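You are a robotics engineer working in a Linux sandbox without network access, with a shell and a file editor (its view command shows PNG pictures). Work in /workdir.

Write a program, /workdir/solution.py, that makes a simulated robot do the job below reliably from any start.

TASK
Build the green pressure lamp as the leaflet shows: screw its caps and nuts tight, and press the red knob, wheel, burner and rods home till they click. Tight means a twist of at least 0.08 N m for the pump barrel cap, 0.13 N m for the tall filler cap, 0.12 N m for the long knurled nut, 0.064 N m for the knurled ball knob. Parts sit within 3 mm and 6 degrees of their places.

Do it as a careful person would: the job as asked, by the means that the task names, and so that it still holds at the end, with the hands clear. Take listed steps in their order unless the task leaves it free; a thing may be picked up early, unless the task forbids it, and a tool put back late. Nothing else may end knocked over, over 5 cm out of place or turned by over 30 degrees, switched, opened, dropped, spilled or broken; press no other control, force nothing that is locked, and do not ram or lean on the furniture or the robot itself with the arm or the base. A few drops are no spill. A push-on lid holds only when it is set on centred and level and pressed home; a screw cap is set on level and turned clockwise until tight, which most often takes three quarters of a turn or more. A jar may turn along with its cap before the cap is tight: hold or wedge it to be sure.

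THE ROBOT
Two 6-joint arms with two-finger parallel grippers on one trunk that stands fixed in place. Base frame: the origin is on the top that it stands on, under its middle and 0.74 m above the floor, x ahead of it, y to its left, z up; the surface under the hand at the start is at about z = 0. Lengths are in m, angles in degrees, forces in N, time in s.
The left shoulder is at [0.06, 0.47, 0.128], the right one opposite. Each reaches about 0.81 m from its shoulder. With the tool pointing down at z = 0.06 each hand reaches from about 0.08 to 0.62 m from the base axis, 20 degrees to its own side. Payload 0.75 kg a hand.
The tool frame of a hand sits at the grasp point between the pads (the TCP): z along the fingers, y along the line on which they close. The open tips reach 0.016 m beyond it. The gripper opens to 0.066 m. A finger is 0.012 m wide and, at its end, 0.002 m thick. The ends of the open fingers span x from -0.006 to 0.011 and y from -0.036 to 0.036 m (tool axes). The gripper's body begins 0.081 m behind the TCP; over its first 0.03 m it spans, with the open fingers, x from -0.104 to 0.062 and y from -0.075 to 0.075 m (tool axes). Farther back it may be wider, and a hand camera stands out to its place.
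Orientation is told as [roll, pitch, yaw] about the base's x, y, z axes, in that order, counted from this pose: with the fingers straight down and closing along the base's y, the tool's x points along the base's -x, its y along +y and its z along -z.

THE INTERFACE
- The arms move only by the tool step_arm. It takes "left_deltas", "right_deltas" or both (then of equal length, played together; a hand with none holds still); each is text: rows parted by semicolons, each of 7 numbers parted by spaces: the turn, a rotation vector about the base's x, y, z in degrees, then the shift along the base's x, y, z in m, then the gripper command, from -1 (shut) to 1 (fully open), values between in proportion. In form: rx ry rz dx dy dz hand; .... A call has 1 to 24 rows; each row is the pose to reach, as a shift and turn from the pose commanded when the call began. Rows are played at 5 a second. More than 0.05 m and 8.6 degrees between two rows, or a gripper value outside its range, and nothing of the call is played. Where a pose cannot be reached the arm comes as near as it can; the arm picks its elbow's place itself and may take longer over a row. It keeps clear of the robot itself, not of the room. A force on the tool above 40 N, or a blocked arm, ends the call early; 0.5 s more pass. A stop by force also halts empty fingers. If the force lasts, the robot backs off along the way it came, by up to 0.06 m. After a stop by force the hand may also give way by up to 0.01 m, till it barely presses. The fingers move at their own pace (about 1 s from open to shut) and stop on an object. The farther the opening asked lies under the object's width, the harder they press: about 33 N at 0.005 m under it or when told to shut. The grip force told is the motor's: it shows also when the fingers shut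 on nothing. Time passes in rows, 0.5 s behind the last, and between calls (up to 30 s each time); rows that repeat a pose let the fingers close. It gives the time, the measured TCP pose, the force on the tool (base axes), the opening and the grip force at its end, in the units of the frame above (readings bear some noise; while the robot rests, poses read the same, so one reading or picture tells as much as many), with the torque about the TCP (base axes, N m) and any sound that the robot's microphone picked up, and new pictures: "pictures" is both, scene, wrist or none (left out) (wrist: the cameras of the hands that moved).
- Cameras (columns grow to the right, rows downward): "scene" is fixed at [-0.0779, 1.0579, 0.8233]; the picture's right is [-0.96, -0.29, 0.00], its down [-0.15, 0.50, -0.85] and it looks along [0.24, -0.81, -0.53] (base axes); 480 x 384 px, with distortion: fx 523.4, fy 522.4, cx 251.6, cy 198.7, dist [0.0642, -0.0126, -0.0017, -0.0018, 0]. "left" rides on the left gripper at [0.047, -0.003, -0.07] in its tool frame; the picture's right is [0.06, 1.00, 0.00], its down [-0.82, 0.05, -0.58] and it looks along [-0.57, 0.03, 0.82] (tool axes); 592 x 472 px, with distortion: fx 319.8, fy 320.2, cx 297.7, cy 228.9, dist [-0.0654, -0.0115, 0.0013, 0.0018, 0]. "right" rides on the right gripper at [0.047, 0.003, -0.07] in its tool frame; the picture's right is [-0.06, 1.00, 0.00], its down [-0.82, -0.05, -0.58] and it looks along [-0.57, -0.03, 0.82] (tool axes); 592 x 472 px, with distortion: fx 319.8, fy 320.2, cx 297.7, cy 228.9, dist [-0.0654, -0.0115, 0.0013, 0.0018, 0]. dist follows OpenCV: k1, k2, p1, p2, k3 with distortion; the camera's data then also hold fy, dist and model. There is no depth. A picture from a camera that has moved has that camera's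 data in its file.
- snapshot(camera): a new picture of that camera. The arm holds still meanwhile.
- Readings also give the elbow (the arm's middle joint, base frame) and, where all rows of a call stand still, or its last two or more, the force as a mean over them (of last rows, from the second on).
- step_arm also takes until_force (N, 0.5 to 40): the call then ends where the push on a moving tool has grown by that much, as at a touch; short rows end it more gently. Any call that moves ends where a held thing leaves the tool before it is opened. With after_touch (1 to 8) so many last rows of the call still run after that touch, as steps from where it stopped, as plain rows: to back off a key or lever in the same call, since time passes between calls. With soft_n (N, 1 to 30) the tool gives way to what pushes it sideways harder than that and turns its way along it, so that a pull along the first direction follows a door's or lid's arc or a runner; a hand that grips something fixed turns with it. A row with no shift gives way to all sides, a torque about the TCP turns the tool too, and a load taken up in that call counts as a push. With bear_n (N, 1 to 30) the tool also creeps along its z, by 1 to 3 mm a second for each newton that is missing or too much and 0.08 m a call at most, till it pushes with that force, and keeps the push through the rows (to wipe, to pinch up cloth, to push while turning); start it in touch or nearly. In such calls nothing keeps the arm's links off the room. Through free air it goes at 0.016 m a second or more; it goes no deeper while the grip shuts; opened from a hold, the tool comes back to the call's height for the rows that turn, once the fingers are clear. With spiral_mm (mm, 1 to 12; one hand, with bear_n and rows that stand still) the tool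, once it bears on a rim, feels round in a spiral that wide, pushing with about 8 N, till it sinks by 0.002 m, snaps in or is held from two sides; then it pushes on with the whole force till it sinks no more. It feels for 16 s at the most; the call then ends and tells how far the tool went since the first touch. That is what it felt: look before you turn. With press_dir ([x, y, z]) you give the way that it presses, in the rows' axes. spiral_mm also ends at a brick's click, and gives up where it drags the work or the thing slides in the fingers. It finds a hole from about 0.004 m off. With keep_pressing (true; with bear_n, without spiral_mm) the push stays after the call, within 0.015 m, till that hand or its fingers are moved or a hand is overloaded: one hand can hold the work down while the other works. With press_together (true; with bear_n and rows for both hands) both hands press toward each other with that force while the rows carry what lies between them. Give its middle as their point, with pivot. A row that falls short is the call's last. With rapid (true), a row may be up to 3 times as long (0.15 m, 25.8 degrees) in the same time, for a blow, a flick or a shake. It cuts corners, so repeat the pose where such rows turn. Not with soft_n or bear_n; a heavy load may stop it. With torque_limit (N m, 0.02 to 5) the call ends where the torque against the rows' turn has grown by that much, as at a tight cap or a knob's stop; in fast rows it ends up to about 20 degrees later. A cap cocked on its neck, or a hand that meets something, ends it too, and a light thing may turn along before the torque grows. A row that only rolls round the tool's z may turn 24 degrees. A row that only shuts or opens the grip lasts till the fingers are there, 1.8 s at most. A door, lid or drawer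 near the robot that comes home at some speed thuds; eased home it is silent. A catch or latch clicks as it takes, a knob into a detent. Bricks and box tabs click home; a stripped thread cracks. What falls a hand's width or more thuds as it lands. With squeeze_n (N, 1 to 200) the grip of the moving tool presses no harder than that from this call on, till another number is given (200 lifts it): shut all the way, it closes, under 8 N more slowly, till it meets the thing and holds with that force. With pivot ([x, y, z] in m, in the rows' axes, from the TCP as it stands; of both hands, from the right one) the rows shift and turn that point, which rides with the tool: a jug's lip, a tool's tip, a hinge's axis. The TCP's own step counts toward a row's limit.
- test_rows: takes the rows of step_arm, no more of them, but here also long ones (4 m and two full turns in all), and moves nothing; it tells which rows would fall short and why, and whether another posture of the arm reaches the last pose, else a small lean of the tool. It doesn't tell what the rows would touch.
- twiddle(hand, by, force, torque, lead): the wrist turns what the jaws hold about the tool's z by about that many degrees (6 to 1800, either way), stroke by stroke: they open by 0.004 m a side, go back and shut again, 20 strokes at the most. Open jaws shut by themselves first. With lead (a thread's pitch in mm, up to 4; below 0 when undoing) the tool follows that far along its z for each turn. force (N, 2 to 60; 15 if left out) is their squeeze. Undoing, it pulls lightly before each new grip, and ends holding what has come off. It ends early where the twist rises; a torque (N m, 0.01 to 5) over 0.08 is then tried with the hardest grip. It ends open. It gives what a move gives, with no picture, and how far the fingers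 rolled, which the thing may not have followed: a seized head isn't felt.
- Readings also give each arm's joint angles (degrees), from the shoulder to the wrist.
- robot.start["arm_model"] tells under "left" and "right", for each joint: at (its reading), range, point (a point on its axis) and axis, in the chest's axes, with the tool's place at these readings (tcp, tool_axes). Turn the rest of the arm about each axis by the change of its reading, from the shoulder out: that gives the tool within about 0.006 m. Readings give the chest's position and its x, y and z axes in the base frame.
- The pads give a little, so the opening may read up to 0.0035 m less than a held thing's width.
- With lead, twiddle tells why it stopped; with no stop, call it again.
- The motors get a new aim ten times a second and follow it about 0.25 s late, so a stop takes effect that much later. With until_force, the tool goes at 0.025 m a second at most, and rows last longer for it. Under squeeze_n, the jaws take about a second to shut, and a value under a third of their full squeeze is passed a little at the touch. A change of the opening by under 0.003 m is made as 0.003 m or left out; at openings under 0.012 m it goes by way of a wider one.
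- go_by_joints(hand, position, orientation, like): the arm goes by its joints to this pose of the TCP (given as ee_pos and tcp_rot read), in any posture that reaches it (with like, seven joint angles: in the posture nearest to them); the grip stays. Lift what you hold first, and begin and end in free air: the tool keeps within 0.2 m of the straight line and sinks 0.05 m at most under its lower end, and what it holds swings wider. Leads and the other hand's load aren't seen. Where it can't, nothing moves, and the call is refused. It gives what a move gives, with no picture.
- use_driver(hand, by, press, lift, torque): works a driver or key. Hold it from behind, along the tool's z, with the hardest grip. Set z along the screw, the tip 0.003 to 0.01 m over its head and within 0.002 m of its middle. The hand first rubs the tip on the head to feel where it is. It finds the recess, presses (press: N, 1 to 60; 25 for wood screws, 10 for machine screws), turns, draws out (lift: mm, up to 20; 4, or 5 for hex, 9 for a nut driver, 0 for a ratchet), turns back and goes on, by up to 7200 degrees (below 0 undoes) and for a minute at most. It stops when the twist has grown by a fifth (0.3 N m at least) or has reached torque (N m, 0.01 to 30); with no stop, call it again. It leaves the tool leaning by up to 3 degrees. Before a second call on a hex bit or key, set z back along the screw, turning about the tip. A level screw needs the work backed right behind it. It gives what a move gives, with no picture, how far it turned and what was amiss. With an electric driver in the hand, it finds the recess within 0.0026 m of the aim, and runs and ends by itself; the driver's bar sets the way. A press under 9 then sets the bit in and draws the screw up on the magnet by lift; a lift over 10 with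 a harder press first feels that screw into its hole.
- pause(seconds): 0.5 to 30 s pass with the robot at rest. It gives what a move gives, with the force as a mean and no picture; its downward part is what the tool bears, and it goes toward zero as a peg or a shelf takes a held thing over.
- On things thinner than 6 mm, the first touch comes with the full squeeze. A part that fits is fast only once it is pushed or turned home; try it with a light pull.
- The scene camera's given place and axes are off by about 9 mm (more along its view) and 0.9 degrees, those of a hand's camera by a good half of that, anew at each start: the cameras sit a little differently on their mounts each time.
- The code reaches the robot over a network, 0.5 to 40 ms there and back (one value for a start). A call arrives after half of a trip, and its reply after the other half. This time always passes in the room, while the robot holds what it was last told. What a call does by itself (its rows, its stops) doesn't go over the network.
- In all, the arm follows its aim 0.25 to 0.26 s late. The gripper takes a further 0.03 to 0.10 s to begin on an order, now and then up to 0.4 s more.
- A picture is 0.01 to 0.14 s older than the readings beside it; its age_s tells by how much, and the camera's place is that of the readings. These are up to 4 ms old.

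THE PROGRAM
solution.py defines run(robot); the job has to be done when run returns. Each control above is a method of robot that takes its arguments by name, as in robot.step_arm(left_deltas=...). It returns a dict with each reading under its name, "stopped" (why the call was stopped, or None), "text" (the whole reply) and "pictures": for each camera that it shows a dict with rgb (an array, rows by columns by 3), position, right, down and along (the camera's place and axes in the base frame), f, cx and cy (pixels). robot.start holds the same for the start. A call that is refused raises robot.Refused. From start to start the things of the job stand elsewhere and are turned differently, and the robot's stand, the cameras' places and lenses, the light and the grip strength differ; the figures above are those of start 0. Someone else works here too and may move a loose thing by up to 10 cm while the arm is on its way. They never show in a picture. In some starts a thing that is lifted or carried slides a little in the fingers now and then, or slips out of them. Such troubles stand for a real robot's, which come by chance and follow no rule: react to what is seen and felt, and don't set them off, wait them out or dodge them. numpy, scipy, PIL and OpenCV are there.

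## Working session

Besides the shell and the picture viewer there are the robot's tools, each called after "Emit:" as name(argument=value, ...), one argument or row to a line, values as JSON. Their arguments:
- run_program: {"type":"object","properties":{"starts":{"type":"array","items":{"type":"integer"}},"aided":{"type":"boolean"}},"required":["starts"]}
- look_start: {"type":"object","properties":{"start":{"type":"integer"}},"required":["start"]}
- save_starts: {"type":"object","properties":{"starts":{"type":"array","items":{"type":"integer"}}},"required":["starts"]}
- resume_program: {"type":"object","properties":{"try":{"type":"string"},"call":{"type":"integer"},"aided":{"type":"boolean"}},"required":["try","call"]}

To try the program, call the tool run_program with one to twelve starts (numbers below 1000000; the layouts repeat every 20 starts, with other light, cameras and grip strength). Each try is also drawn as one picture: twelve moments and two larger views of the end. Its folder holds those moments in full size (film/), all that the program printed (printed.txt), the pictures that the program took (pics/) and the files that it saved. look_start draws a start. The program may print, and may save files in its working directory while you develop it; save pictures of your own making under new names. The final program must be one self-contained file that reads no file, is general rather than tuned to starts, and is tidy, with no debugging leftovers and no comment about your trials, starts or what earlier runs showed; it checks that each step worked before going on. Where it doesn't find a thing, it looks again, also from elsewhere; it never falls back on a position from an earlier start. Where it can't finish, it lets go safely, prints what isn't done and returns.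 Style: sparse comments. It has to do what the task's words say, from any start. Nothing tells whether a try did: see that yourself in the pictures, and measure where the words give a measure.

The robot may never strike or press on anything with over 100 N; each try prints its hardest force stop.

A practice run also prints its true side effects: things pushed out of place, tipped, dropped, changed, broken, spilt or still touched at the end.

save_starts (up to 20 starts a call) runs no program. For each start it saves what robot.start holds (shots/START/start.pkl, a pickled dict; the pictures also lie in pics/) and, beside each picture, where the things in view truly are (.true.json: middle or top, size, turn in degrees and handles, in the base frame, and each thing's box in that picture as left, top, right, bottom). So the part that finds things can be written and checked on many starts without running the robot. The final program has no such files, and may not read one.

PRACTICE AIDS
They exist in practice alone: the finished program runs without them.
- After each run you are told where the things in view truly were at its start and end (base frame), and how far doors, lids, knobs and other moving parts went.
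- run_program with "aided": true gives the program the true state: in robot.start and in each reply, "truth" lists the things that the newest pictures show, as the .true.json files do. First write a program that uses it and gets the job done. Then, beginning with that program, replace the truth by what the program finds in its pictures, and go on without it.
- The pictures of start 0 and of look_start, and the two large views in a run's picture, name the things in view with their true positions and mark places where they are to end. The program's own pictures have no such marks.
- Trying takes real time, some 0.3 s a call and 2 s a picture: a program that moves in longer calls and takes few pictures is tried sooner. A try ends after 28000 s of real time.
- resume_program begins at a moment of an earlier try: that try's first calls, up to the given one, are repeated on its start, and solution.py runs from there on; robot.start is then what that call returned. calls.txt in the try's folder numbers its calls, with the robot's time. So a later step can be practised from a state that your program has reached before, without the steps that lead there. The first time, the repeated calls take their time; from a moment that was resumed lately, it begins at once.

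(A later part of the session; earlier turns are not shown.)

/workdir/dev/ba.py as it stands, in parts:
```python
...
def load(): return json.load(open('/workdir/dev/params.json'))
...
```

```bash
cd /workdir/dev; cat p5_world.py p6_find.py
```

```text
# ---------------------------------------------------------------- the filter

RANDOM = np.random.default_rng(1)


def explore(J, offsets, merit, S, reach):
    """The pose change that best matches the edges, by rounds of ever finer random trials."""
    k = RANDOM.permutation(len(J))[:260]
    J, s, inverse = J[k], np.arange(-reach - 4, reach + 5), np.linalg.inv(S)
    trials = RANDOM.normal(size=(150 * reach, len(S))) @ np.linalg.cholesky(S).T
    trials[0] = 0
    for width in np.geomspace(max(reach / 7, 1.5), 1.0, 3 + reach // 8):
        table = (merit[k, None] * np.exp(-0.5 * ((s[:, None] - offsets[k, None]) / width) ** 2)).max(2)
        table[:, [0, -1]] = table.mean(1, keepdims=True) / 2
        table = np.log(1 + table / (table.mean(1, keepdims=True) + 0.1))
        at = np.clip(trials @ J.T + reach + 4.5, 0, len(s) - 1).astype(int)
        score = table[np.arange(len(k)), at].sum(1) * min(0.5, 50 / len(k))
        score -= 0.5 * (trials @ inverse * trials).sum(1)
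        best = trials[np.argsort(-score)[:40]]
        scatter = np.linalg.cholesky(np.linalg.inv(4 * inverse + J.T @ J / len(k) / (0.6 * width) ** 2))
        trials = np.r_[best, np.repeat(best, 20, 0) + RANDOM.normal(size=(800, len(S))) @ scatter.T]
    return best[0]


def match(J, offsets, merit, S, z0, d):
    """Draws the change d to the nearest edges; z0 is how far the prior's middle lies behind."""
    for sigma in np.geomspace(1.4, 0.6, 7):
        w = merit * np.exp(-0.5 * ((offsets - (J @ d)[:, None]) / sigma) ** 2)
        w = w / (w.sum(1, keepdims=True) + 0.15)
        H = (J.T * w.sum(1)) @ J / (2 * sigma) ** 2
        pull = np.linalg.solve(np.eye(len(S)) + H @ S, J.T @ (w * offsets).sum(1) / (2 * sigma) ** 2 + H @ z0)
        d = S @ pull - z0
    return d, pull, H, w.sum(1)


class World:
    """Both arms' errors and all parts' poses, in one Kalman filter that is fed with edges."""

    def __init__(self, robot):
        self.robot, self.members, self.P, self.sounds = robot, [], np.zeros((0, 0)), []
        self.arms = [Arm(self, side, robot.start) for side in ('left', 'right')]
        self.left, self.right = self.arms
        self.left.other, self.right.other = self.right, self.left
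        for arm in self.arms:
            arm.correct(arm.errors, np.r_[-0.335, 0.055, np.zeros(28)])
            self.enrol(arm, arm.UNKNOWN)
        self.loosen(50, 1.5)
        self.board = Thing('board', SHAPES['board'])
        self.kit = {name: Thing(name, SHAPES[name.rstrip(' 1234')]) for name in ('tank', *PARTS)}
        self.things = {'board': self.board}

    def call(self, control, **arguments):
        reply = getattr(self.robot, control)(**arguments)
        for arm in self.arms:
            arm.read(reply)
            keep, k = np.exp(-arm.travel / 0.6), np.arange(len(self.P))[arm.slot][arm.DRIFT]
            self.P[k] *= keep
            self.P[:, k] *= keep
            self.P[np.ix_(k, k)] += (1 - keep ** 2) * arm.WANDER
            arm.correct(np.r_[arm.errors[:-6], keep * arm.errors[-6:]], 0)
        return reply

    def enrol(self, member, cov):
        member.slot = slice(len(self.P), len(self.P) + len(cov))
        self.members.append(member)
        self.P = block_diag(self.P, cov)

    def loosen(self, shift, turn):
        """Allows for the board having slid."""
        A = np.zeros((len(self.P), 6))
        for arm in self.arms:
            A[arm.slot][arm.BASE] = lever(-arm.base[:3, 3])
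        self.P += A @ spread([shift, shift, 0], [0, 0, turn]) @ A.T

    def put(self, name, local, cov, parent=None):
        """Enters a part afresh."""
        thing = self.things[name] = self.kit[name]
        if thing.slot is None:
            self.enrol(thing, cov)
        thing.local, thing.parent = local, parent
        self.P[thing.slot], self.P[:, thing.slot] = 0, 0
        self.P[thing.slot, thing.slot] = cov
        return thing

    def blur(self, thing, cov):
        self.P[thing.slot, thing.slot] += cov

    def scene(self):
        return [*self.things.values(), *self.left.fingers, *self.right.fingers]

    def snap(self, arm):
        view = View(self.robot.snapshot(camera=arm.side)['pictures'][arm.side], arm.camera(), arm.wood)
        view.arm, view.placed, arm.wood = arm, True, view.wood
        return view

    def register(self, view, things=None, need=0.42):
        """Fits the picture to what stands firm, with growing allowance for errors."""
        things = things or [t for t in self.things.values() if t.firm]
        before = self.P.copy()
        for doubt in (0, 0, 0.15, 0.4, 0.4, 0.7):
            self.P = before.copy()
            self.P[view.arm.slot, view.arm.slot] += doubt ** 2 * view.arm.UNKNOWN
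            self.loosen(20 * doubt, 2 * doubt)
            if self.fit(view, things, need + 0.1 * doubt) > need + 0.1 * doubt:
                return True
        self.P = before
        return False

    def fit(self, view, things, need=0.3, floor=spread(0.1, 0.1)):
        """Fits the things' edges to the picture. Returns the share that matched; under need, nothing changes."""
        n, states = len(self.P), [member.state() for member in self.members]
        dx, share = np.zeros(n), 0.0
        for turn in range(4):
            view.T = view.arm.camera()
            edges = Edges(view, things, self.scene(), 6.0 if len(things) > 2 else 4.0)
            seen = np.unique(edges.owner)
            if len(edges.P) < 12:
                share = 0.0
                break
            g = edges.push
            J, A, eye = np.zeros((len(g), 6 * len(seen))), [], view.arm.camera_sway(n)
            for k, i in enumerate(seen):
                mine = edges.owner == i
                centre = edges.P[mine].mean(0)
                J[mine, 6 * k:6 * k + 6] = np.c_[g[mine], np.cross(edges.P[mine] - centre, g[mine])]
                A.append(lever(-centre) @ (things[i].sway(n) - eye))
            A = np.vstack(A)
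            S, z0 = A @ self.P @ A.T + np.kron(np.eye(len(seen)), floor), A @ dx
            if turn == 0:
                doubt = np.percentile(np.sqrt(((J @ S) * J).sum(1)), 90)
            reach = int(np.clip(2.5 * doubt + 2.5, 3, 45))
            offsets, merit = crossings(view, edges, reach, 3 if reach < 10 else 6)
            d = np.zeros(len(S))
            if doubt > 1.3:
                near = np.linalg.inv(np.linalg.inv(S) + (turn > 0) * J.T @ J / len(J) / (0.5 * doubt) ** 2)
                d = explore(J, offsets, merit, near, reach)
            d, pull, H, hits = match(J, offsets, merit, S, z0, d)
            dx, share = self.P @ A.T @ pull, hits.mean()
            for member, state in zip(self.members, states):
                member.correct(state, dx[member.slot])
            doubt = min(doubt, np.percentile(np.abs(J @ d), 90)) / 4
            if doubt < 0.5:
                break
        if share < need or share == 0:
            for member, state in zip(self.members, states):
                member.correct(state, np.zeros(n)[member.slot])
        else:
            K = self.P @ A.T
            self.P = self.P - K @ np.linalg.solve(np.eye(len(S)) + H @ S, H @ K.T)
            self.P = (self.P + self.P.T) / 2
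        view.T, view.count = view.arm.camera(), len(edges.P)
        view.hands = [t.at(t.T) for arm in self.arms for t in arm.fingers + [arm.held] * bool(arm.held)]
        return share


# ---------------------------------------------------------------- finding things

class Chart:
    """A picture made ready for searching: undistorted maps of edges by direction, of colours and of what is hidden."""

    HALF = np.array([330, 264])
    COARSE = 4

    def __init__(self, view, known):
        self.view = view
        grid = np.stack(np.meshgrid(*[np.arange(-h, h, dtype=np.float32) for h in self.HALF]), -1)
        rgb = view.sample(view.rgb, grid)
        coarse = grid[2::self.COARSE, 2::self.COARSE]
        depth, stuff, _ = (v.reshape(coarse.shape[:2]) for v in cast(known + view.hands, view.T[:3, 3], view.rays(coarse.reshape(-1, 2))))
        blind = cv2.dilate(((stuff == FINGER) | ~view.within(coarse)).astype(np.uint8), np.ones((3, 3)))
        self.depth = np.where(blind, 0, depth)
        tones = rgb @ OPPONENT.T
        gx, gy = (cv2.Sobel(tones, -1, *d) / 4 for d in ((1, 0), (0, 1)))
        xx, xy, yy = (gx * gx).sum(2), (gx * gy).sum(2), (gy * gy).sum(2)
        power = (xx + yy) / (2 * cv2.blur(tones[..., 0], (5, 5)) + 80) ** 2
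        strength, angle = power / (power + 0.06 ** 2), np.arctan2(2 * xy, xx - yy)
        self.edges = []
        for a in np.arange(8) * np.pi / 4:
            edge = cv2.dilate(strength * np.maximum(np.cos(angle - np.float32(a)), 0) ** 2, np.ones((3, 3)))
            self.edges.append((100 * (cv2.blur(edge, (3, 3)) - 0.5 * cv2.blur(edge, (21, 21)))).astype(np.int8))
        self.edges = np.array(self.edges)
        tones = view.tones(cv2.blur(rgb, (3, 3)))
        self.colours = np.array([(100 * evidence(stuff, tones)).astype(np.int8) for stuff in range(ANY + 1)])

    def at(self, uv):
        u, v = (np.clip(uv[..., k] + self.HALF[k] + 0.5, 0, 2 * self.HALF[k] - 1).astype(np.int32) for k in (0, 1))
        return v, u

    def tint(self, stuff, P):
        """The evidence for the stuff at the points, 0 where they cannot be seen."""
        v, u = self.at(self.view.project(P))
        seen = self.depth[v // self.COARSE, u // self.COARSE] > norm(P - self.view.T[:3, 3], axis=-1) - 12 * MM
        return self.colours[stuff, v, u] * seen / 100

    def scores(self, thing, shifts, step=6.0, inset=2.5):
        """For each shift of the thing: the sums of edge and of colour evidence, and the number of points seen."""
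        view = self.view
        edges = Edges(view, [thing], [thing], step, whole=True)
        P = edges.P.astype(np.float32) + shifts[:, None].astype(np.float32)
        uv = view.project(P)
        v, u = self.at(uv)
        seen = self.depth[v // self.COARSE, u // self.COARSE] > norm(P - view.T[:3, 3], axis=2) - 12 * MM
        way = np.round(np.arctan2(*edges.normal.T[::-1]) / (np.pi / 8)).astype(int) % 8
        colour = 0
        for side, stuff, other in zip((-inset, inset), edges.stuff, edges.stuff[::-1]):
            there = self.at(uv + side * edges.normal)
            colour = colour + np.where(stuff == GREY, -0.5 * np.maximum(self.colours[(other, *there)], 0),
                                       self.colours[(stuff, *there)])
        return np.array([(self.edges[way, v, u] * seen).sum(1) / 100, (colour * seen).sum(1) / 100, seen.sum(1)])


def square(half, pitch):
    s = np.arange(-half, half + pitch / 2, pitch) * MM
    return np.array([(x, y, 0) for x in s for y in s])


def lock(world, view, half):
    """Finds the tank within half millimetres of where it is thought to be, and the board from there."""
    tank, arm = world.things['tank'], view.arm
    chart, shifts = Chart(view, []), square(half, 4)
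    _, colour, seen = chart.scores(tank, shifts, 14.0, 7.0)
    shift = shifts[np.argmax(colour / (seen + 60))]
    middle = tank.T[:3, 3] + 0.06 * Z
    g = view.slopes((middle + shift)[None])[0]
    H = np.c_[g, np.cross(middle + shift, g)] @ -arm.camera_sway(len(world.P))
    gain = world.P @ H.T @ np.linalg.inv(H @ world.P @ H.T + 7 ** 2 * np.eye(2))
    dx = gain @ g @ shift
    for member in world.members:
        member.correct(member.state(), dx[member.slot])
    world.P = world.P - gain @ H @ world.P


def polish(thing, views, known, S):
    """Fits one part to several pictures; returns the share of its edges that matched, and their number."""
    start, hits = thing.local, np.zeros(0)
    for reach in (9, 4, 3):
        seen = [(view, Edges(view, [thing], [thing, *known, *view.hands], 3.5)) for view in views]
        seen = [(view, edges) for view, edges in seen if len(edges.P)]
        if not seen:
            return 0.0, 0
        centre = apply(thing.T, thing.cloud.mean(0))
        J = np.vstack([np.c_[e.push, np.cross(e.P - centre, e.push)] for _, e in seen])
        offsets, merit = (np.vstack(v) for v in zip(*[crossings(view, e, reach) for view, e in seen]))
        L = lever(centre - thing.T[:3, 3])
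        z0 = np.linalg.solve(L, gap(thing.local, start))
        d, _, _, hits = match(J, offsets, merit, S, z0, explore(J, offsets, merit, S, reach) if reach > 4 else np.zeros(6))
        thing.local = nudge(thing.local, L @ d)
    return hits.mean(), len(hits)


def attitudes(name, fallen):
    """The turns in which a part may stand, or lie."""
    if name == 'burner':
        return [rot(Z * yaw) @ rot(Y * 72 * DEG) @ rot(Z * roll * DEG)
                for yaw in np.arange(40) * 9 * DEG for roll in (150, 180, 210)]
    lying = [rot(Z * yaw) @ rot(Y * 90 * DEG) for yaw in np.arange(24) * 15 * DEG]
    if name == 'nut' and not fallen:
        return lying[:12]
    return [np.eye(3)] + fallen * (lying + [rot(X * np.pi)])


def candidates(part, charts, known, zone, turns, extra=()):
    """The poses in the zone (two corners) that best explain the pictures, as (share, number, pose)."""
    low, high = np.array(zone, float) * MM
    counts = np.ceil((high - low) / 0.11).astype(int)
    size = (high - low) / counts
    grid = np.array(list(itertools.product(*[np.arange(-s / 2, s / 2 + 2 * MM, 3 * MM) for s in size], [0.0])))
    middle = (part.cloud.min(0) + part.cloud.max(0)) / 2 * Z
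    stuff, rough = part.shapes[0].stuff[-2 if part.name == 'hood' else 1], []
    for R, tile in itertools.product(turns, np.ndindex(*counts)):
        centre = np.r_[low + (np.array(tile) + 0.5) * size, ((middle - part.cloud) @ R[2]).max()]
        shifts = grid + floor(centre + grid)[:, None] * Z
        if stuff in (BRASS, GREEN, RED, DARK):
            marks = (centre + shifts)[:, None] + 4 * MM * np.array([X, -X, Y, -Y])
            shifts = shifts[sum(chart.tint(stuff, marks).mean(1) for chart in charts) > 0.3]
        if len(shifts):
            thing = part.at(frame(centre - R @ middle, R))
            edge, colour, seen = sum(chart.scores(thing, shifts) for chart in charts)
            score = (edge + 0.25 * colour) / (seen + 0.3 * seen.max() + 20)
            for _ in range(3):
                k = score.argmax()
                rough.append((score[k], centre + shifts[k], shifted(thing.local, shifts[k])))
                score[norm(shifts - shifts[k], axis=1) < 15 * MM] = -9
    poses, places = list(extra), []
    for score, place, T in sorted(rough, key=lambda r: -r[0]):
        if len(places) < 5 and score > 0 and all(norm(place - other) > 10 * MM for other in places):
            poses, places = poses + [T], places + [place]
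    found, loose = [], spread([3, 3, 2], [10, 10, 10] if part.name == 'burner' else [3, 3, 8])
    for T in poses:
        thing = part.at(T)
        found.append((*polish(thing, [chart.view for chart in charts], known, loose), thing.local))
    return sorted(found, key=lambda f: -f[0])


def enough(name):
    """The share of a part's edges that has to match."""
    return 0.33 if name == 'burner' else 0.45


def find(world, zones, charts, fallen=False):
    """Enters the parts that the pictures show in their zones; the best match has first claim to a spot."""
    known, options = list(world.things.values()), []
    for name, zone in zones.items():
        middle = np.r_[np.mean(zone, 0) * MM, 0]
        near = sorted(charts, key=lambda chart: norm(chart.view.T[:3, 3] + 0.2 * chart.view.T[:3, 2] - middle))
        racked = [HOMES[name]] if name in HOMES else []
        for share, count, T in candidates(world.kit[name], near[:4 if name in LARGE else 9], known, zone,
                                          attitudes(name, fallen), racked):
            options.append((share * count / (count + 6) - enough(name), name, T))
    for merit, name, T in sorted(options, key=lambda option: -option[0]):
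        others = cKDTree(np.vstack([apply(t.T, t.cloud) for t in world.things.values()][1:]))
        crowded = (others.query(apply(T, world.kit[name].outline))[0] < 4 * MM).mean() > 0.2
        if merit > 0 and name not in world.things and not crowded:
            world.put(name, T, spread(1, 3))
```

```bash
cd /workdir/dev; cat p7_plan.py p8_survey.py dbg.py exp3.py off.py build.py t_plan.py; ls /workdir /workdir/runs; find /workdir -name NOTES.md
```

```text
# ---------------------------------------------------------------- planning

LEAFLET = np.array([(0.255 + 0.65 * z, y, z) for y in np.arange(-0.2, 0.221, 0.03) for z in np.arange(0, 0.25, 0.03)])
HAND_CLOUD = np.vstack([hull.cloud(15 * MM) for hull in HAND])
STRAIN = np.array([1.0, 1.0, 0.8, 0.5, 0.4, 0.25])
WIDE = 15 * MM


def floor(P):
    """The height of the board, of the table, or of the clutter that may lie at the board's ends."""
    x, y = P[..., 0], np.abs(P[..., 1])
    return np.where(y > 0.45, 0.08, np.where((np.abs(x - 0.03) < 0.162) & (y < 0.413), BOARD_TOP * MM, 0))


def strain(Q):
    """How near the joints are to their limits, from 0 upward; infinite beyond them."""
    room = np.nan_to_num(np.minimum(Q - LIMITS[0], LIMITS[1] - Q), nan=-1)
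    return np.where(room.min(-1) > 0, np.exp(-np.abs(room) / (10 * DEG)).sum(-1), np.inf)


def between(A, B, pitch=4 * MM):
    """Poses along the straight line from A to B."""
    d = gap(B, A)
    return np.array([nudge(A, d * s) for s in np.linspace(0, 1, 2 + int(max(norm(d[:3]), 0.1 * norm(d[3:])) / pitch))])


class Room:
    """What one arm has to keep clear of, as points with radii."""

    def __init__(self, arm, skip=()):
        self.arm, other = arm, arm.other
        foot = apply(arm.base, -arm.shoulder)
        groups = [(LEAFLET, 0.02), (np.linspace(foot, foot + 0.7 * Z, 24), 0.055)]
        groups += [(apply(t.T, t.cloud), 0) for t in arm.world.things.values() if t not in skip and t is not arm.held]
        if other not in skip:
            joints = other.posed(other.q)[1]
            groups += [(apply(other.T, HAND_CLOUD), 0.015), *[(apply(t.T, t.cloud), 0.005) for t in other.fingers],
                       (np.linspace(joints[1:3], joints[2:4], 12).reshape(-1, 3), 0.055)]
        self.points = np.vstack([points for points, _ in groups]).astype(np.float32)
        self.radii = np.concatenate([np.full(len(points), radius) for points, radius in groups])
        self.tree = cKDTree(self.points)

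    def margins(self, Q, opening, load=None):
        """How far the hand and its load (points in the tool's axes) stay clear at each posture."""
        margins = np.full(len(Q), -1.0)
        valid = np.flatnonzero(np.isfinite(strain(Q)))
        for k in np.array_split(valid, len(valid) // 24 + 1) if len(valid) else ():
            margins[k] = self.measure(*self.arm.posed(Q[k]), opening, load)
        return margins

    def measure(self, T, joints, opening, load):
        t, R = T[:, None, :3, 3], T[:, :3, :3]
        corners = np.vstack([h.corners for h in HAND] +
                            [h.corners + side * Y * opening / 2 for side in (-1, 1) for h in FINGERS[side]])
        corners = corners @ R.swapaxes(1, 2) + t
        out = np.minimum((corners[..., 2] - floor(corners)).min(1), 0.04)
        out = np.minimum.reduce([out, joints[:, 2, 1] + 0.53, joints[:, 3, 2] - 0.07, 0.21 - joints[:, 3, 0]])
        near = np.flatnonzero(((self.points > corners.min((0, 1)) - 0.08) & (self.points < corners.max((0, 1)) + 0.08)).all(1))
        local = (self.points[near] - t.astype(np.float32)) @ R.astype(np.float32)
        local[..., 1] = np.abs(local[..., 1])
        pose, k = np.nonzero((np.abs(local + np.float32([0.02, 0, 0.11])) < np.float32([0.15, 0.13, 0.17])).all(2))
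        p, radii = local[pose, k], self.radii[near[k]]
        for hulls, shift, spare in ((HAND, 0, 3 * MM), (FINGERS[1], Y * opening / 2, 0)):
            for hull in hulls:
                np.minimum.at(out, pose, (hull.planes[:, :3] @ (p - shift).T + hull.planes[:, 3:]).max(0) - radii - spare)
        links = np.linspace(joints[:, 2], joints[:, 3], 6, axis=1)
        groups = [(links, 0.045)] + ([] if load is None else [(load @ R.swapaxes(1, 2) + t, 0)])
        for points, radius in groups:
            far, k = self.tree.query(points, distance_upper_bound=radius + 0.05)
            far = np.minimum(far - self.radii[k % len(self.radii)], points[..., 2] - floor(points))
            out = np.minimum(out, far.min(1) - radius)
        return out

    def route(self, goal, opening):
        """A clear joint path from where the arm is, by a lazily checked road map."""
        arm = self.arm
        load = None if arm.held is None else apply(arm.held.local, arm.held.outline)
        ends = np.array([arm.q.clip(LIMITS[0] + 1e-3, LIMITS[1] - 1e-3), goal])
        tight, tips = self.margins(ends, opening, load), arm.posed(ends)[0][:, :3, 3]

        def leg(a, b):
            return np.linspace(a, b, 2 + int(norm((b - a) * [0.7, 0.7, 0.5, 0.3, 0.3, 0.12]) / 0.012))

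        def clear(Q):
            away = norm(arm.posed(Q)[0][:, None, :3, 3] - tips, axis=2)
            need = np.minimum((tight - 1.5 * MM + 0.2 * away).min(1), WIDE)
            return all((self.margins(Q[k::4], opening, load) >= need[k::4]).all() for k in (2, 0, 1, 3))

        if clear(leg(*ends)):
            return leg(*ends)
        for count in (60, 300):
            along = RANDOM.uniform(-0.4, 1.4, (count, 1)).clip(0, 1)
            Q = ends[0] + along * (ends[1] - ends[0])
            T = arm.posed(Q)[0]
            T[:, :3, 3] += RANDOM.uniform((-1, -1, 0), 1, (count, 3)) ** 3 * [0.15, 0.15, 0] + RANDOM.random((count, 1)) * 0.22 * Z
            Q = np.r_[arm.solve(T), Q + RANDOM.normal([0, -20, -5, 0, 0, 0], [20, 15, 15, 8, 15, 15], Q.shape) * DEG]
            Q = np.r_[ends, Q[self.margins(Q, opening, load) > WIDE + 3 * MM]]
            cost = norm((Q[:, None] - Q) * STRAIN, axis=2) + 0.15
            passed = set()
            for _ in range(count * 2):
                length, before = dijkstra(cost, indices=1, return_predecessors=True)
                if not np.isfinite(length[0]):
                    break
                path = [0]
                while path[-1] != 1:
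                    path.append(before[path[-1]])
                for a, b in zip(path, path[1:]):
                    if (a, b) not in passed and not clear(leg(Q[a], Q[b])):
                        cost[a, b] = cost[b, a] = np.inf
                        break
                    passed.add((a, b))
                else:
                    return np.vstack([leg(Q[a], Q[b]) for a, b in zip(path, path[1:])])
        raise Trouble(f'the {arm.side} arm finds no clear way')


def travel(arm, goal, hand=None, skip=()):
    """Goes to a posture through free air."""
    opening = max(arm.opening, 0 if hand is None else (hand + 1) / 2 * OPEN)
    path = Room(arm, skip).route(goal, opening)
    path[0] = arm.q
    if arm.follow(path, 30 * MM if arm.held is None else 24 * MM, hand)['stopped']:
        raise Trouble(f'the {arm.side} arm was stopped on its way')


def line(arm, goal, stride=15 * MM, hand=None, **options):
    """Moves the tool straight to a pose."""
    Q = arm.solve(between(arm.T, goal))
    if not np.isfinite(Q).all() or np.abs(np.diff(Q, axis=0)).max() > 20 * DEG:
        raise Trouble(f'the {arm.side} arm cannot reach that far')
    return arm.follow(Q - Q[0] + arm.q, stride, hand, **options)


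def sights(arm, target, distances, slopes):
    """Postures from which the camera sees the target clear of the fingers, with each one's line of sight."""
    grid = itertools.product(np.arange(0, 360, 15.0), slopes, (0, -35, 35, -70, 70, -110, 110), distances)
    way, slope, roll, far = (np.array(list(grid)) * [DEG, DEG, DEG, 1]).T
    V = spins(Z, way) @ spins(Y, np.pi / 2 + slope)
    R = V @ spins(Z, roll) @ rot(Y * 17 * DEG)
    Q = arm.solve(frames(target - far[:, None] * V[:, :, 2] - R @ arm.mount[:3, 3], R))
    k = np.isfinite(strain(Q))
    return Q[k], V[k, :, 2], far[k], roll[k]


def visit(arm, Q, cost, suits=None):
    """Goes to the cheapest of the postures that is clear and suits."""
    room = Room(arm)
    order = np.argsort(cost + 0.6 * strain(Q) + 0.15 * norm((Q - arm.q) * STRAIN, axis=1))
    for k in np.array_split(order, len(order) // 24 + 1):
        for i in k[room.margins(Q[k], OPEN) > WIDE + 8 * MM]:
            if suits is None or suits(i):
                return travel(arm, Q[i], 1.0)
    raise Trouble(f'the {arm.side} arm finds no place to look from')


def aim(arm, target, way, slope, far):
    """Points the camera at the target, as nearly as it can along that heading and slope (degrees)."""
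    Q, lines, distance, roll = sights(arm, target, far * np.array([0.85, 1, 1.2]), slope + np.array([-24, -12, 0, 10]))
    wish = heading(way * DEG) * np.cos(slope * DEG) - Z * np.sin(slope * DEG)
    visit(arm, Q, 2 * norm(lines - wish, axis=1) + 2 * np.abs(distance / far - 1) + 0.3 * np.abs(roll))


# ---------------------------------------------------------------- looking round

SURVEY = [('left', (-30, 170), -30, 65), ('left', (0, 260), -80, 55), ('left', (-150, -40), -80, 55),
          ('right', (-140, -110), 70, 65), ('right', (-160, -240), 100, 70), ('right', (-20, -150), 100, 65),
          ('right', (40, -160), 30, 62), ('right', (110, -300), 0, 58), ('right', (-30, -320), 20, 70),
          ('right', (-50, -320), -40, 60)]


def look(arm):
    """Takes a picture and places it by what stands firm."""
    view = arm.world.snap(arm)
    view.placed = arm.world.register(view)
    return view


def get_bearings(world):
    tank, views = world.put('tank', spot(0, 0, BOARD_TOP), spread([0.7, 0.7, 0.1], [0.1, 0.1, 1])), []
    for arm, side in ((world.left, 1), (world.right, -1)):
        for way, slope in ((-60, 55), (-40, 62), (-80, 50), (-55, 68)):
            aim(arm, np.array([0, 0.04 * side, 0.06]), way * side, slope, 0.3)
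            arm.anchor()
            view = world.snap(arm)
            any(world.fit(view, arm.fingers, 0.6, spread(0.3, 0.3)) > 0.6 for _ in range(3))
            before = world.P.copy(), [member.state() for member in world.members]
            lock(world, view, 100)
            if world.register(view, [world.board, tank], 0.47):
                views.append(view)
                break
            world.P = before[0]
            for member, state in zip(world.members, before[1]):
                member.correct(state, np.zeros(len(world.P))[member.slot])
        else:
            raise Trouble('the tank is not to be seen')
    return views


def survey(world):
    """Finds the board, both arms' errors and the parts."""
    views = get_bearings(world)
    for name, T in HOMES.items():
        if name not in ZONES:
            world.put(name, T, spread([0.7, 0.7, 0.1], [0.5, 0.5, 1]))
    for side, at, way, slope in SURVEY:
        arm = getattr(world, side)
        aim(arm, np.r_[at, 15] * MM, way, slope, 0.3)
        views.append(look(arm))
    known = list(world.things.values())
    find(world, ZONES, [Chart(view, known) for view in views if view.placed])
# ---- development logging
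import os, pickle, time, traceback, sys
np.set_printoptions(precision=2, suppress=True, linewidth=200)
START = int(os.getcwd().split('start')[-1]) if 'start' in os.getcwd() else -1
OUT, LOG = open('out.txt', 'w'), open('log.pkl', 'wb')
class Rec:
    def __init__(s, robot):
        s.r, s.start, s.Refused, s.n, s.clock = robot, robot.start, robot.Refused, 0, 0
    def __getattr__(s, name):
        def f(**k):
            try: r = getattr(s.r, name)(**k)
            except s.Refused as e:
                say('REFUSED', name, e); pickle.dump((name, k, str(e)), LOG); raise
            s.n += 1; s.clock = r.get('clock', s.clock)
            pickle.dump((name, k, {**r, 'pictures': {c: {a: b for a, b in p.items() if a != 'rgb'} for c, p in (r.get('pictures') or {}).items()}}), LOG); LOG.flush()
            extra = [l for l in r.get('text', '').split('\n') if l and not l.startswith(('clock', 'left', 'right', 'chest'))]
            if name != 'snapshot' and (extra or r.get('stopped')): say('   >>', name, r.get('stopped'), '|'.join(extra)[:400])
            return r
        return f
REC = None
def say(*a): print('%d/%.0f' % (REC.n, REC.clock) if REC else '', *a, file=OUT, flush=True)
def pose(T): return '(%.1f %.1f %.1f|%.1f %.1f %.1f)' % (*T[:3, 3] / MM, *rotvec(T[:3, :3]) / DEG)
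_fit = World.fit
def fit_logged(self, view, things, *a, **k):
    before = [t.T for t in things]; cam = view.arm.camera()
    q = _fit(self, view, things, *a, **k)
    if not hasattr(view, 'n'): view.n = REC.n
    say('  fit', view.arm.side[0], view.n, [t.name for t in things] if len(things) < 4 else len(things), '%.2f' % q, view.count, 'cam %.1f' % (norm(gap(cam, view.T)[:3]) / MM),
        ' '.join('%s %.1f' % (t.name, norm(gap(t.T, b)[:3]) / MM) for t, b in zip(things, before) if norm(gap(t.T, b)[:3]) > .5 * MM))
    pickle.dump(('fit', view.n, dict(side=view.arm.side, T=view.T, q=q, hand={a.side: (a.T, a.opening) for a in self.arms}, fitted=[t.name for t in things], things={n: t.T for n, t in self.things.items()})), LOG)
    return q
World.fit = fit_logged
def wrap_run(f):
    def run(robot):
        global REC
        REC = Rec(robot); t0 = time.time()
        pickle.dump(('start', None, {**robot.start, 'pictures': {c: {a: b for a, b in p.items() if a != 'rgb'} for c, p in robot.start['pictures'].items()}}), LOG)
        try: f(REC)
        except Exception: say(traceback.format_exc())
        say('END wall %.0f cpu %.0f' % (time.time() - t0, time.process_time())); LOG.flush()
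    return run
def report(world):
    import json, glob
    NAMES={'leather-cupped plunger':'plunger','fuel strainer':'strainer','perforated collar':'collar','burner plate':'plate','brass heat baffle':'baffle','straight generator':'generator','clean glass globe':'globe','frame top ring':'ring','green enamel hood':'hood','pump barrel cap':'pump cap','red pump knob':'knob','tall filler cap':'filler cap','black valve handwheel':'wheel','long knurled nut':'nut','twin-mantle burner':'burner'}
    tr = {NAMES.get(t['name']): np.array(t['centre']) for f in glob.glob(f'/workdir/shots/{START%20}/pics/*.true.json') for t in json.load(open(f))['things']}
    org = np.r_[tr['plate'][:2] - [.11, .175], 0]
    say('SURVEY', ' '.join('%s:%s' % (n, 'MISSING' if n not in world.things else '%.0f' % (norm(apply(world.things[n].T, (world.things[n].cloud.max(0) + world.things[n].cloud.min(0)) / 2) - tr[n] + org) / MM) if n in tr else pose(world.things[n].T)) for n in ZONES))
def run(robot):
    world = World(robot)
    survey(world); report(world)
    arm = world.right
    for name, h, far in (('burner', 80, .19), ('ball', 11, .14), ('nut', 15, .14), ('strainer', 10, .14), ('hood', 25, .2)):
        if name not in world.things: continue
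        t = world.things[name]
        for way in ((20, 70, 120, 160) if name != 'strainer' else (-30, 60)):
            try: aim(arm, apply(t.T, Z * h * MM), way, 38, far)
            except Trouble as e: say(e); continue
            v = look(arm); world.fit(v, [t], .3); say('SCAN', name, v.n)
    aim(arm, np.array([0,0,.06]), 60, 55, .3)
run = wrap_run(run)
import pickle,json,sys,os,time,glob
sys.path.insert(0,'/workdir/dev')
import build
exec(build.source())
from sheet import sheet
if os.path.exists('/tmp/a.png'): os.remove('/tmp/a.png')
np.set_printoptions(precision=2,suppress=True,linewidth=200)
class Fake:
    def __init__(s,start): s.start=start;s.now=start
    def step_arm(s,**k): return s.now
    def snapshot(s,camera): return s.now
def draw(view,E,k=1,crop=None,col=(255,0,255),gam=.8):
    im=(255*(view.rgb[:,:,::-1].clip(0,255)/255)**gam).astype(np.uint8)
    im=cv2.resize(im,None,fx=k,fy=k,interpolation=cv2.INTER_CUBIC)
    if E is not None:
        u,v=view.pixels(E.uv)
        for a,b in zip((u+.5)*k-.5,(v+.5)*k-.5): cv2.circle(im,(int(a*16),int(b*16)),int(11 if k<3 else 18),col,-1,cv2.LINE_AA,4)
    if crop is not None:
        c=np.array(view.pixels(view.project(np.array([crop[0]]))))[:,0]*k; h=crop[1]
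        im=cv2.getRectSubPix(im,(2*h,2*h),(float(c[0]),float(c[1])))
    return im[::-1,::-1]
NAMES={'leather-cupped plunger':'plunger','fuel strainer':'strainer','perforated collar':'collar','burner plate':'plate','brass heat baffle':'baffle','straight generator':'generator','clean glass globe':'globe','frame top ring':'ring','green enamel hood':'hood','pump barrel cap':'pump cap','red pump knob':'knob','tall filler cap':'filler cap','black valve handwheel':'wheel','long knurled nut':'nut','twin-mantle burner':'burner','frame rod':'rod'}
def truth_of(st):
    o={}
    for f in glob.glob(f'/workdir/shots/{st%20}/pics/*.true.json'):
        j=json.load(open(f))
        for t in (j if isinstance(j,list) else j.get('things',j.get('truth'))): o[NAMES.get(t['name'],t['name'])]=t
    return o
def origin(tr): return np.array([tr['plate']['centre'][0]-.110,tr['plate']['centre'][1]-.175,0])
def load_log(run):
    d=glob.glob(f'/workdir/runs/{run}')[0];f=open(d+'/log.pkl','rb');L=[]
    try:
        while 1: L.append(pickle.load(f))
    except (EOFError,pickle.UnpicklingError): pass
    calls={};fits={};n=0
    for a,b,c in L:
        if a=='start': calls[0]=('start',{},c)
        elif a=='fit': fits.setdefault(b,[]).append(c)
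        elif a!='note' and not isinstance(c,str): n+=1;calls[n]=(a,b,c)
    return d,calls,fits
def pic(d,calls,n,cam=None):
    P=calls[n][2]['pictures'];cam=cam or list(P)[0]
    k=sum(cam in calls[i][2]['pictures'] for i in range(n))
    F=sorted(glob.glob(f'{d}/pics/*_{cam}.png'),key=lambda f:int(os.path.basename(f).split('_')[0]))
    return {**P[cam],'rgb':cv2.imread(F[k])[:,:,::-1]}
def logged_view(d,calls,fits,n,k=-1):
    f=fits[n][k];v=View(pic(d,calls,n),f['T'],(4.78,.235,-.415));v.n=n;v.side=f['side']
    v.things={m:Thing(m,SHAPES[m.rstrip(' 1234')],T) for m,T in f['things'].items()}
    v.fingers=[Thing('finger',FINGERS[s],T@frame(s*Y*o/2)) for T,o in f['hand'].values() for s in(-1,1)]
    v.scene=[*v.things.values(),*v.fingers];v.fitted=f['fitted'];return v
def show(items,cols=3,k=1,crop=None,only=None,plain=False):
    ims=[];lab=[]
    for run,ns in items:
        d,calls,fits=load_log(run)
        for n in ns:
            if n in fits:
                v=logged_view(d,calls,fits,n);th=[t for t in v.scene if only is None or t.name in only]
                c=None if crop is None else ((apply(v.things[crop[0]].T,np.array(crop[1])*MM) if isinstance(crop[0],str) else np.array(crop[1])*MM),crop[2])
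                if plain: ims.append(draw(v,None,k,c));lab.append(n)
                ims.append(draw(v,Edges(v,th,v.scene,4),k,c))
            else: ims.append(pic(d,calls,n)['rgb'][::-1,::-1,::-1])
            lab.append(f'{run[-3:]} {n}')
    sheet(ims,cols,labels=lab)
class Replay:
    def __init__(s,run):
        s.d,s.calls,s.fits=load_log(run);s.n=0;s.start=s.calls[0][2]
    def next_view(s,w):
        while s.n+1 in s.calls:
            a,k,r=s.calls[s.n+1]
            if a=='snapshot':
                v=w.snap(w.left if k['camera']=='left' else w.right);v.n=s.n;return v
            w.call('step_arm')
    def step_arm(s,**k): s.n+=1;return s.calls[s.n][2]
    def snapshot(s,camera): s.n+=1;return {'pictures':{camera:pic(s.d,s.calls,s.n)}}
import re,json,glob,sys
D='/workdir/dev/'
def fill(s,P,nd=1): return re.sub(r'\$(\w+)',lambda m:('%g'%round(P[m[1]],nd)) if nd<4 else repr(float(P[m[1]])),s)
def source(upto='p9'):
    P=json.load(open(D+'params.json'))
    return ''.join(fill(open(f).read(),P) for f in sorted(glob.glob(D+'p[0-9]*_*.py')) if f[len(D):][:2]<=upto)
if __name__=='__main__':
    s=source()
    for f in sys.argv[1:]: s+='\n\n'+open(D+f).read()
    compile(s,'solution.py','exec');open('/workdir/solution.py','w').write(s);print(len(s.split('\n')),'lines')
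from off import *
class Sim:
    """ideal robot"""
    def __init__(s,start): s.start=start;s.now=dict(start);s.w=None;s.rows=0;s.calls=0
    def step_arm(s,**k):
        for a in s.w.arms:
            r=k.get(a.side+'_deltas')
            if r:
                R=np.array([[float(v) for v in x.split()] for x in r.split(';')]);s.rows+=len(R);s.calls+=1
                assert len(R)<=24 and np.isfinite(R).all()
                T=nudge(a.command,np.r_[R[-1,3:6],R[-1,:3]*DEG]);q=angles(T);q=q-a.lag(q)[0];T=shifted(chain(q)[0],a.shoulder)
                s.now[a.side+'_ee_pos']=T[:3,3];s.now[a.side+'_tcp_rot']=Rotation.from_matrix(T[:3,:3]@np.diag([-1.,1,-1])).as_euler('xyz',degrees=True)
                s.now[a.side+'_joint angles']=np.insert(q*a.signs/DEG,2,0);s.now[a.side+'_opening']=(R[-1,6]+1)/2*OPEN
        s.now['stopped']=None;s.now['text']='';return s.now
def mkworld(st):
    rb=Sim(pickle.load(open(f'../shots/{st}/start.pkl','rb')));w=World(rb);rb.w=w
    org=origin(truth_of(st))
    for a in w.arms: a.errors[:2]=-org[:2];a.correct(a.errors,0)
    w.put('tank',spot(0,0,12),spread([.7,.7,.1],[.1,.1,1]))
    return rb,w
if __name__=='__main__':
  for st in(0,14,1,7):
    rb,w=mkworld(st)
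    for arm,t,way,sl,far in[(w.left,(0,30,60),-60,55,.3),(w.right,(0,-40,60),60,55,.3),(w.right,(-30,-300,20),20,70,.28),(w.right,(-30,-300,20),-40,60,.28),(w.right,(110,-220,20),20,55,.32),(w.right,(-150,-150,10),70,65,.28),(w.left,(0,260,20),-30,65,.3)]:
        t0=time.time();aim(arm,np.array(t)*MM,way,sl,far)
        d=np.array(t)*MM-arm.camera()[:3,3]
        print(st,arm.side,arm.q/DEG,arm.T[:3,3]*1e3,'%.0f %.0f %.0f'%(np.arctan2(d[1],d[0])/DEG,np.arcsin(-d[2]/norm(d))/DEG,norm(d)*1e3),rb.rows,'%.2fs'%(time.time()-t0))
/workdir:
NOTES.md
dev
pics
runs
shots
solution.py
start0

/workdir/runs:
002_start0
003_start0
004_start0
005_start0
005_start11
005_start14
006_start11
007_start11
007_start23
008_start0
008_start1
008_start2
008_start3
008_start4
008_start5
008_start6
008_start7
008_start8
008_start9
009_start11
009_start12
009_start15
009_start18
/workdir/NOTES.md
```

```bash
cd /workdir; ls pics shots/0 shots/0/pics; ls runs/009_start11 runs/009_start11/film | head -40; python - <<'E'
import json
j=json.load(open('/workdir/shots/0/pics/000_scene.true.json'))
for t in j['things']: print({k:v for k,v in t.items() if k!='box'})
print([k for k in j])
E
```

```text
pics:

shots/0:
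pics
start.pkl

shots/0/pics:
000_left.json
000_left.png
000_left.true.json
000_right.json
000_right.png
000_right.true.json
000_scene.json
000_scene.png
000_scene.true.json
runs/009_start11:
calls.txt
film
film.png
log.pkl
out.txt
pics
printed.txt
solution.py

runs/009_start11/film:
00_0s.png
01_8s.png
02_14s.png
03_19s.png
04_26s.png
05_33s.png
06_47s.png
07_54s.png
08_62s.png
09_67s.png
10_74s.png
11_77s.png
{'name': 'leather-cupped plunger', 'centre': [0.3, -0.345, 0.045], 'size': [0.015, 0.015, 0.066], 'yaw': -90.0, 'tilt': 0, 'foot_top_z': [0.012, 0.078]}
{'name': 'fuel strainer', 'centre': [0.265, -0.359, 0.023], 'size': [0.021, 0.021, 0.021], 'yaw': 176.0, 'tilt': 0, 'foot_top_z': [0.012, 0.033]}
{'name': 'perforated collar', 'centre': [0.229, 0.117, 0.035], 'size': [0.081, 0.081, 0.046], 'yaw': 16.0, 'tilt': 0, 'foot_top_z': [0.012, 0.058]}
{'name': 'burner plate', 'centre': [0.42, 0.145, 0.029], 'size': [0.134, 0.134, 0.013], 'yaw': -90.0, 'tilt': 0, 'foot_top_z': [0.022, 0.035]}
{'name': 'brass heat baffle', 'centre': [0.255, 0.232, 0.027], 'size': [0.074, 0.074, 0.01], 'yaw': -90.0, 'tilt': 0, 'foot_top_z': [0.022, 0.033]}
{'name': 'straight generator', 'centre': [0.3, -0.285, 0.057], 'size': [0.01, 0.01, 0.082], 'yaw': -90.0, 'tilt': 0, 'foot_top_z': [0.016, 0.098]}
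{'name': 'clean glass globe', 'centre': [0.43, -0.2, 0.062], 'size': [0.098, 0.098, 0.1], 'yaw': -90.0, 'tilt': 0, 'foot_top_z': [0.012, 0.112]}
{'name': 'frame top ring', 'centre': [0.42, 0.3, 0.027], 'size': [0.134, 0.134, 0.01], 'yaw': -90.0, 'tilt': 0, 'foot_top_z': [0.022, 0.032]}
{'name': 'green enamel hood', 'centre': [0.471, -0.37, 0.039], 'size': [0.131, 0.131, 0.053], 'yaw': 122.0, 'tilt': 0, 'foot_top_z': [0.012, 0.065]}
{'name': 'pump barrel cap', 'centre': [0.263, -0.3, 0.019], 'size': [0.029, 0.029, 0.014], 'yaw': 107.0, 'tilt': 0, 'foot_top_z': [0.012, 0.026]}
{'name': 'red pump knob', 'centre': [0.356, -0.407, 0.02], 'size': [0.021, 0.021, 0.015], 'yaw': 177.0, 'tilt': 0, 'foot_top_z': [0.012, 0.027]}
{'name': 'tall filler cap', 'centre': [0.207, -0.263, 0.023], 'size': [0.031, 0.031, 0.021], 'yaw': -112.0, 'tilt': 0, 'foot_top_z': [0.012, 0.033]}
{'name': 'black valve handwheel', 'centre': [0.225, -0.415, 0.019], 'size': [0.03, 0.03, 0.013], 'yaw': -90.0, 'tilt': 0, 'foot_top_z': [0.012, 0.025]}
{'name': 'long knurled nut', 'centre': [0.154, -0.115, 0.011], 'size': [0.021, 0.021, 0.03], 'yaw': -84.0, 'tilt': 90, 'foot_top_z': [0.0, 0.021]}
{'name': 'twin-mantle burner', 'centre': [0.324, -0.168, 0.032], 'size': [0.075, 0.046, 0.158], 'yaw': -130.0, 'tilt': 71, 'foot_top_z': [-0.031, 0.094]}
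{'name': 'frame rod', 'centre': [0.215, 0.31, 0.059], 'size': [0.01, 0.01, 0.094], 'yaw': -90.0, 'tilt': 0, 'foot_top_z': [0.012, 0.106]}
['time_s', 'things']
```

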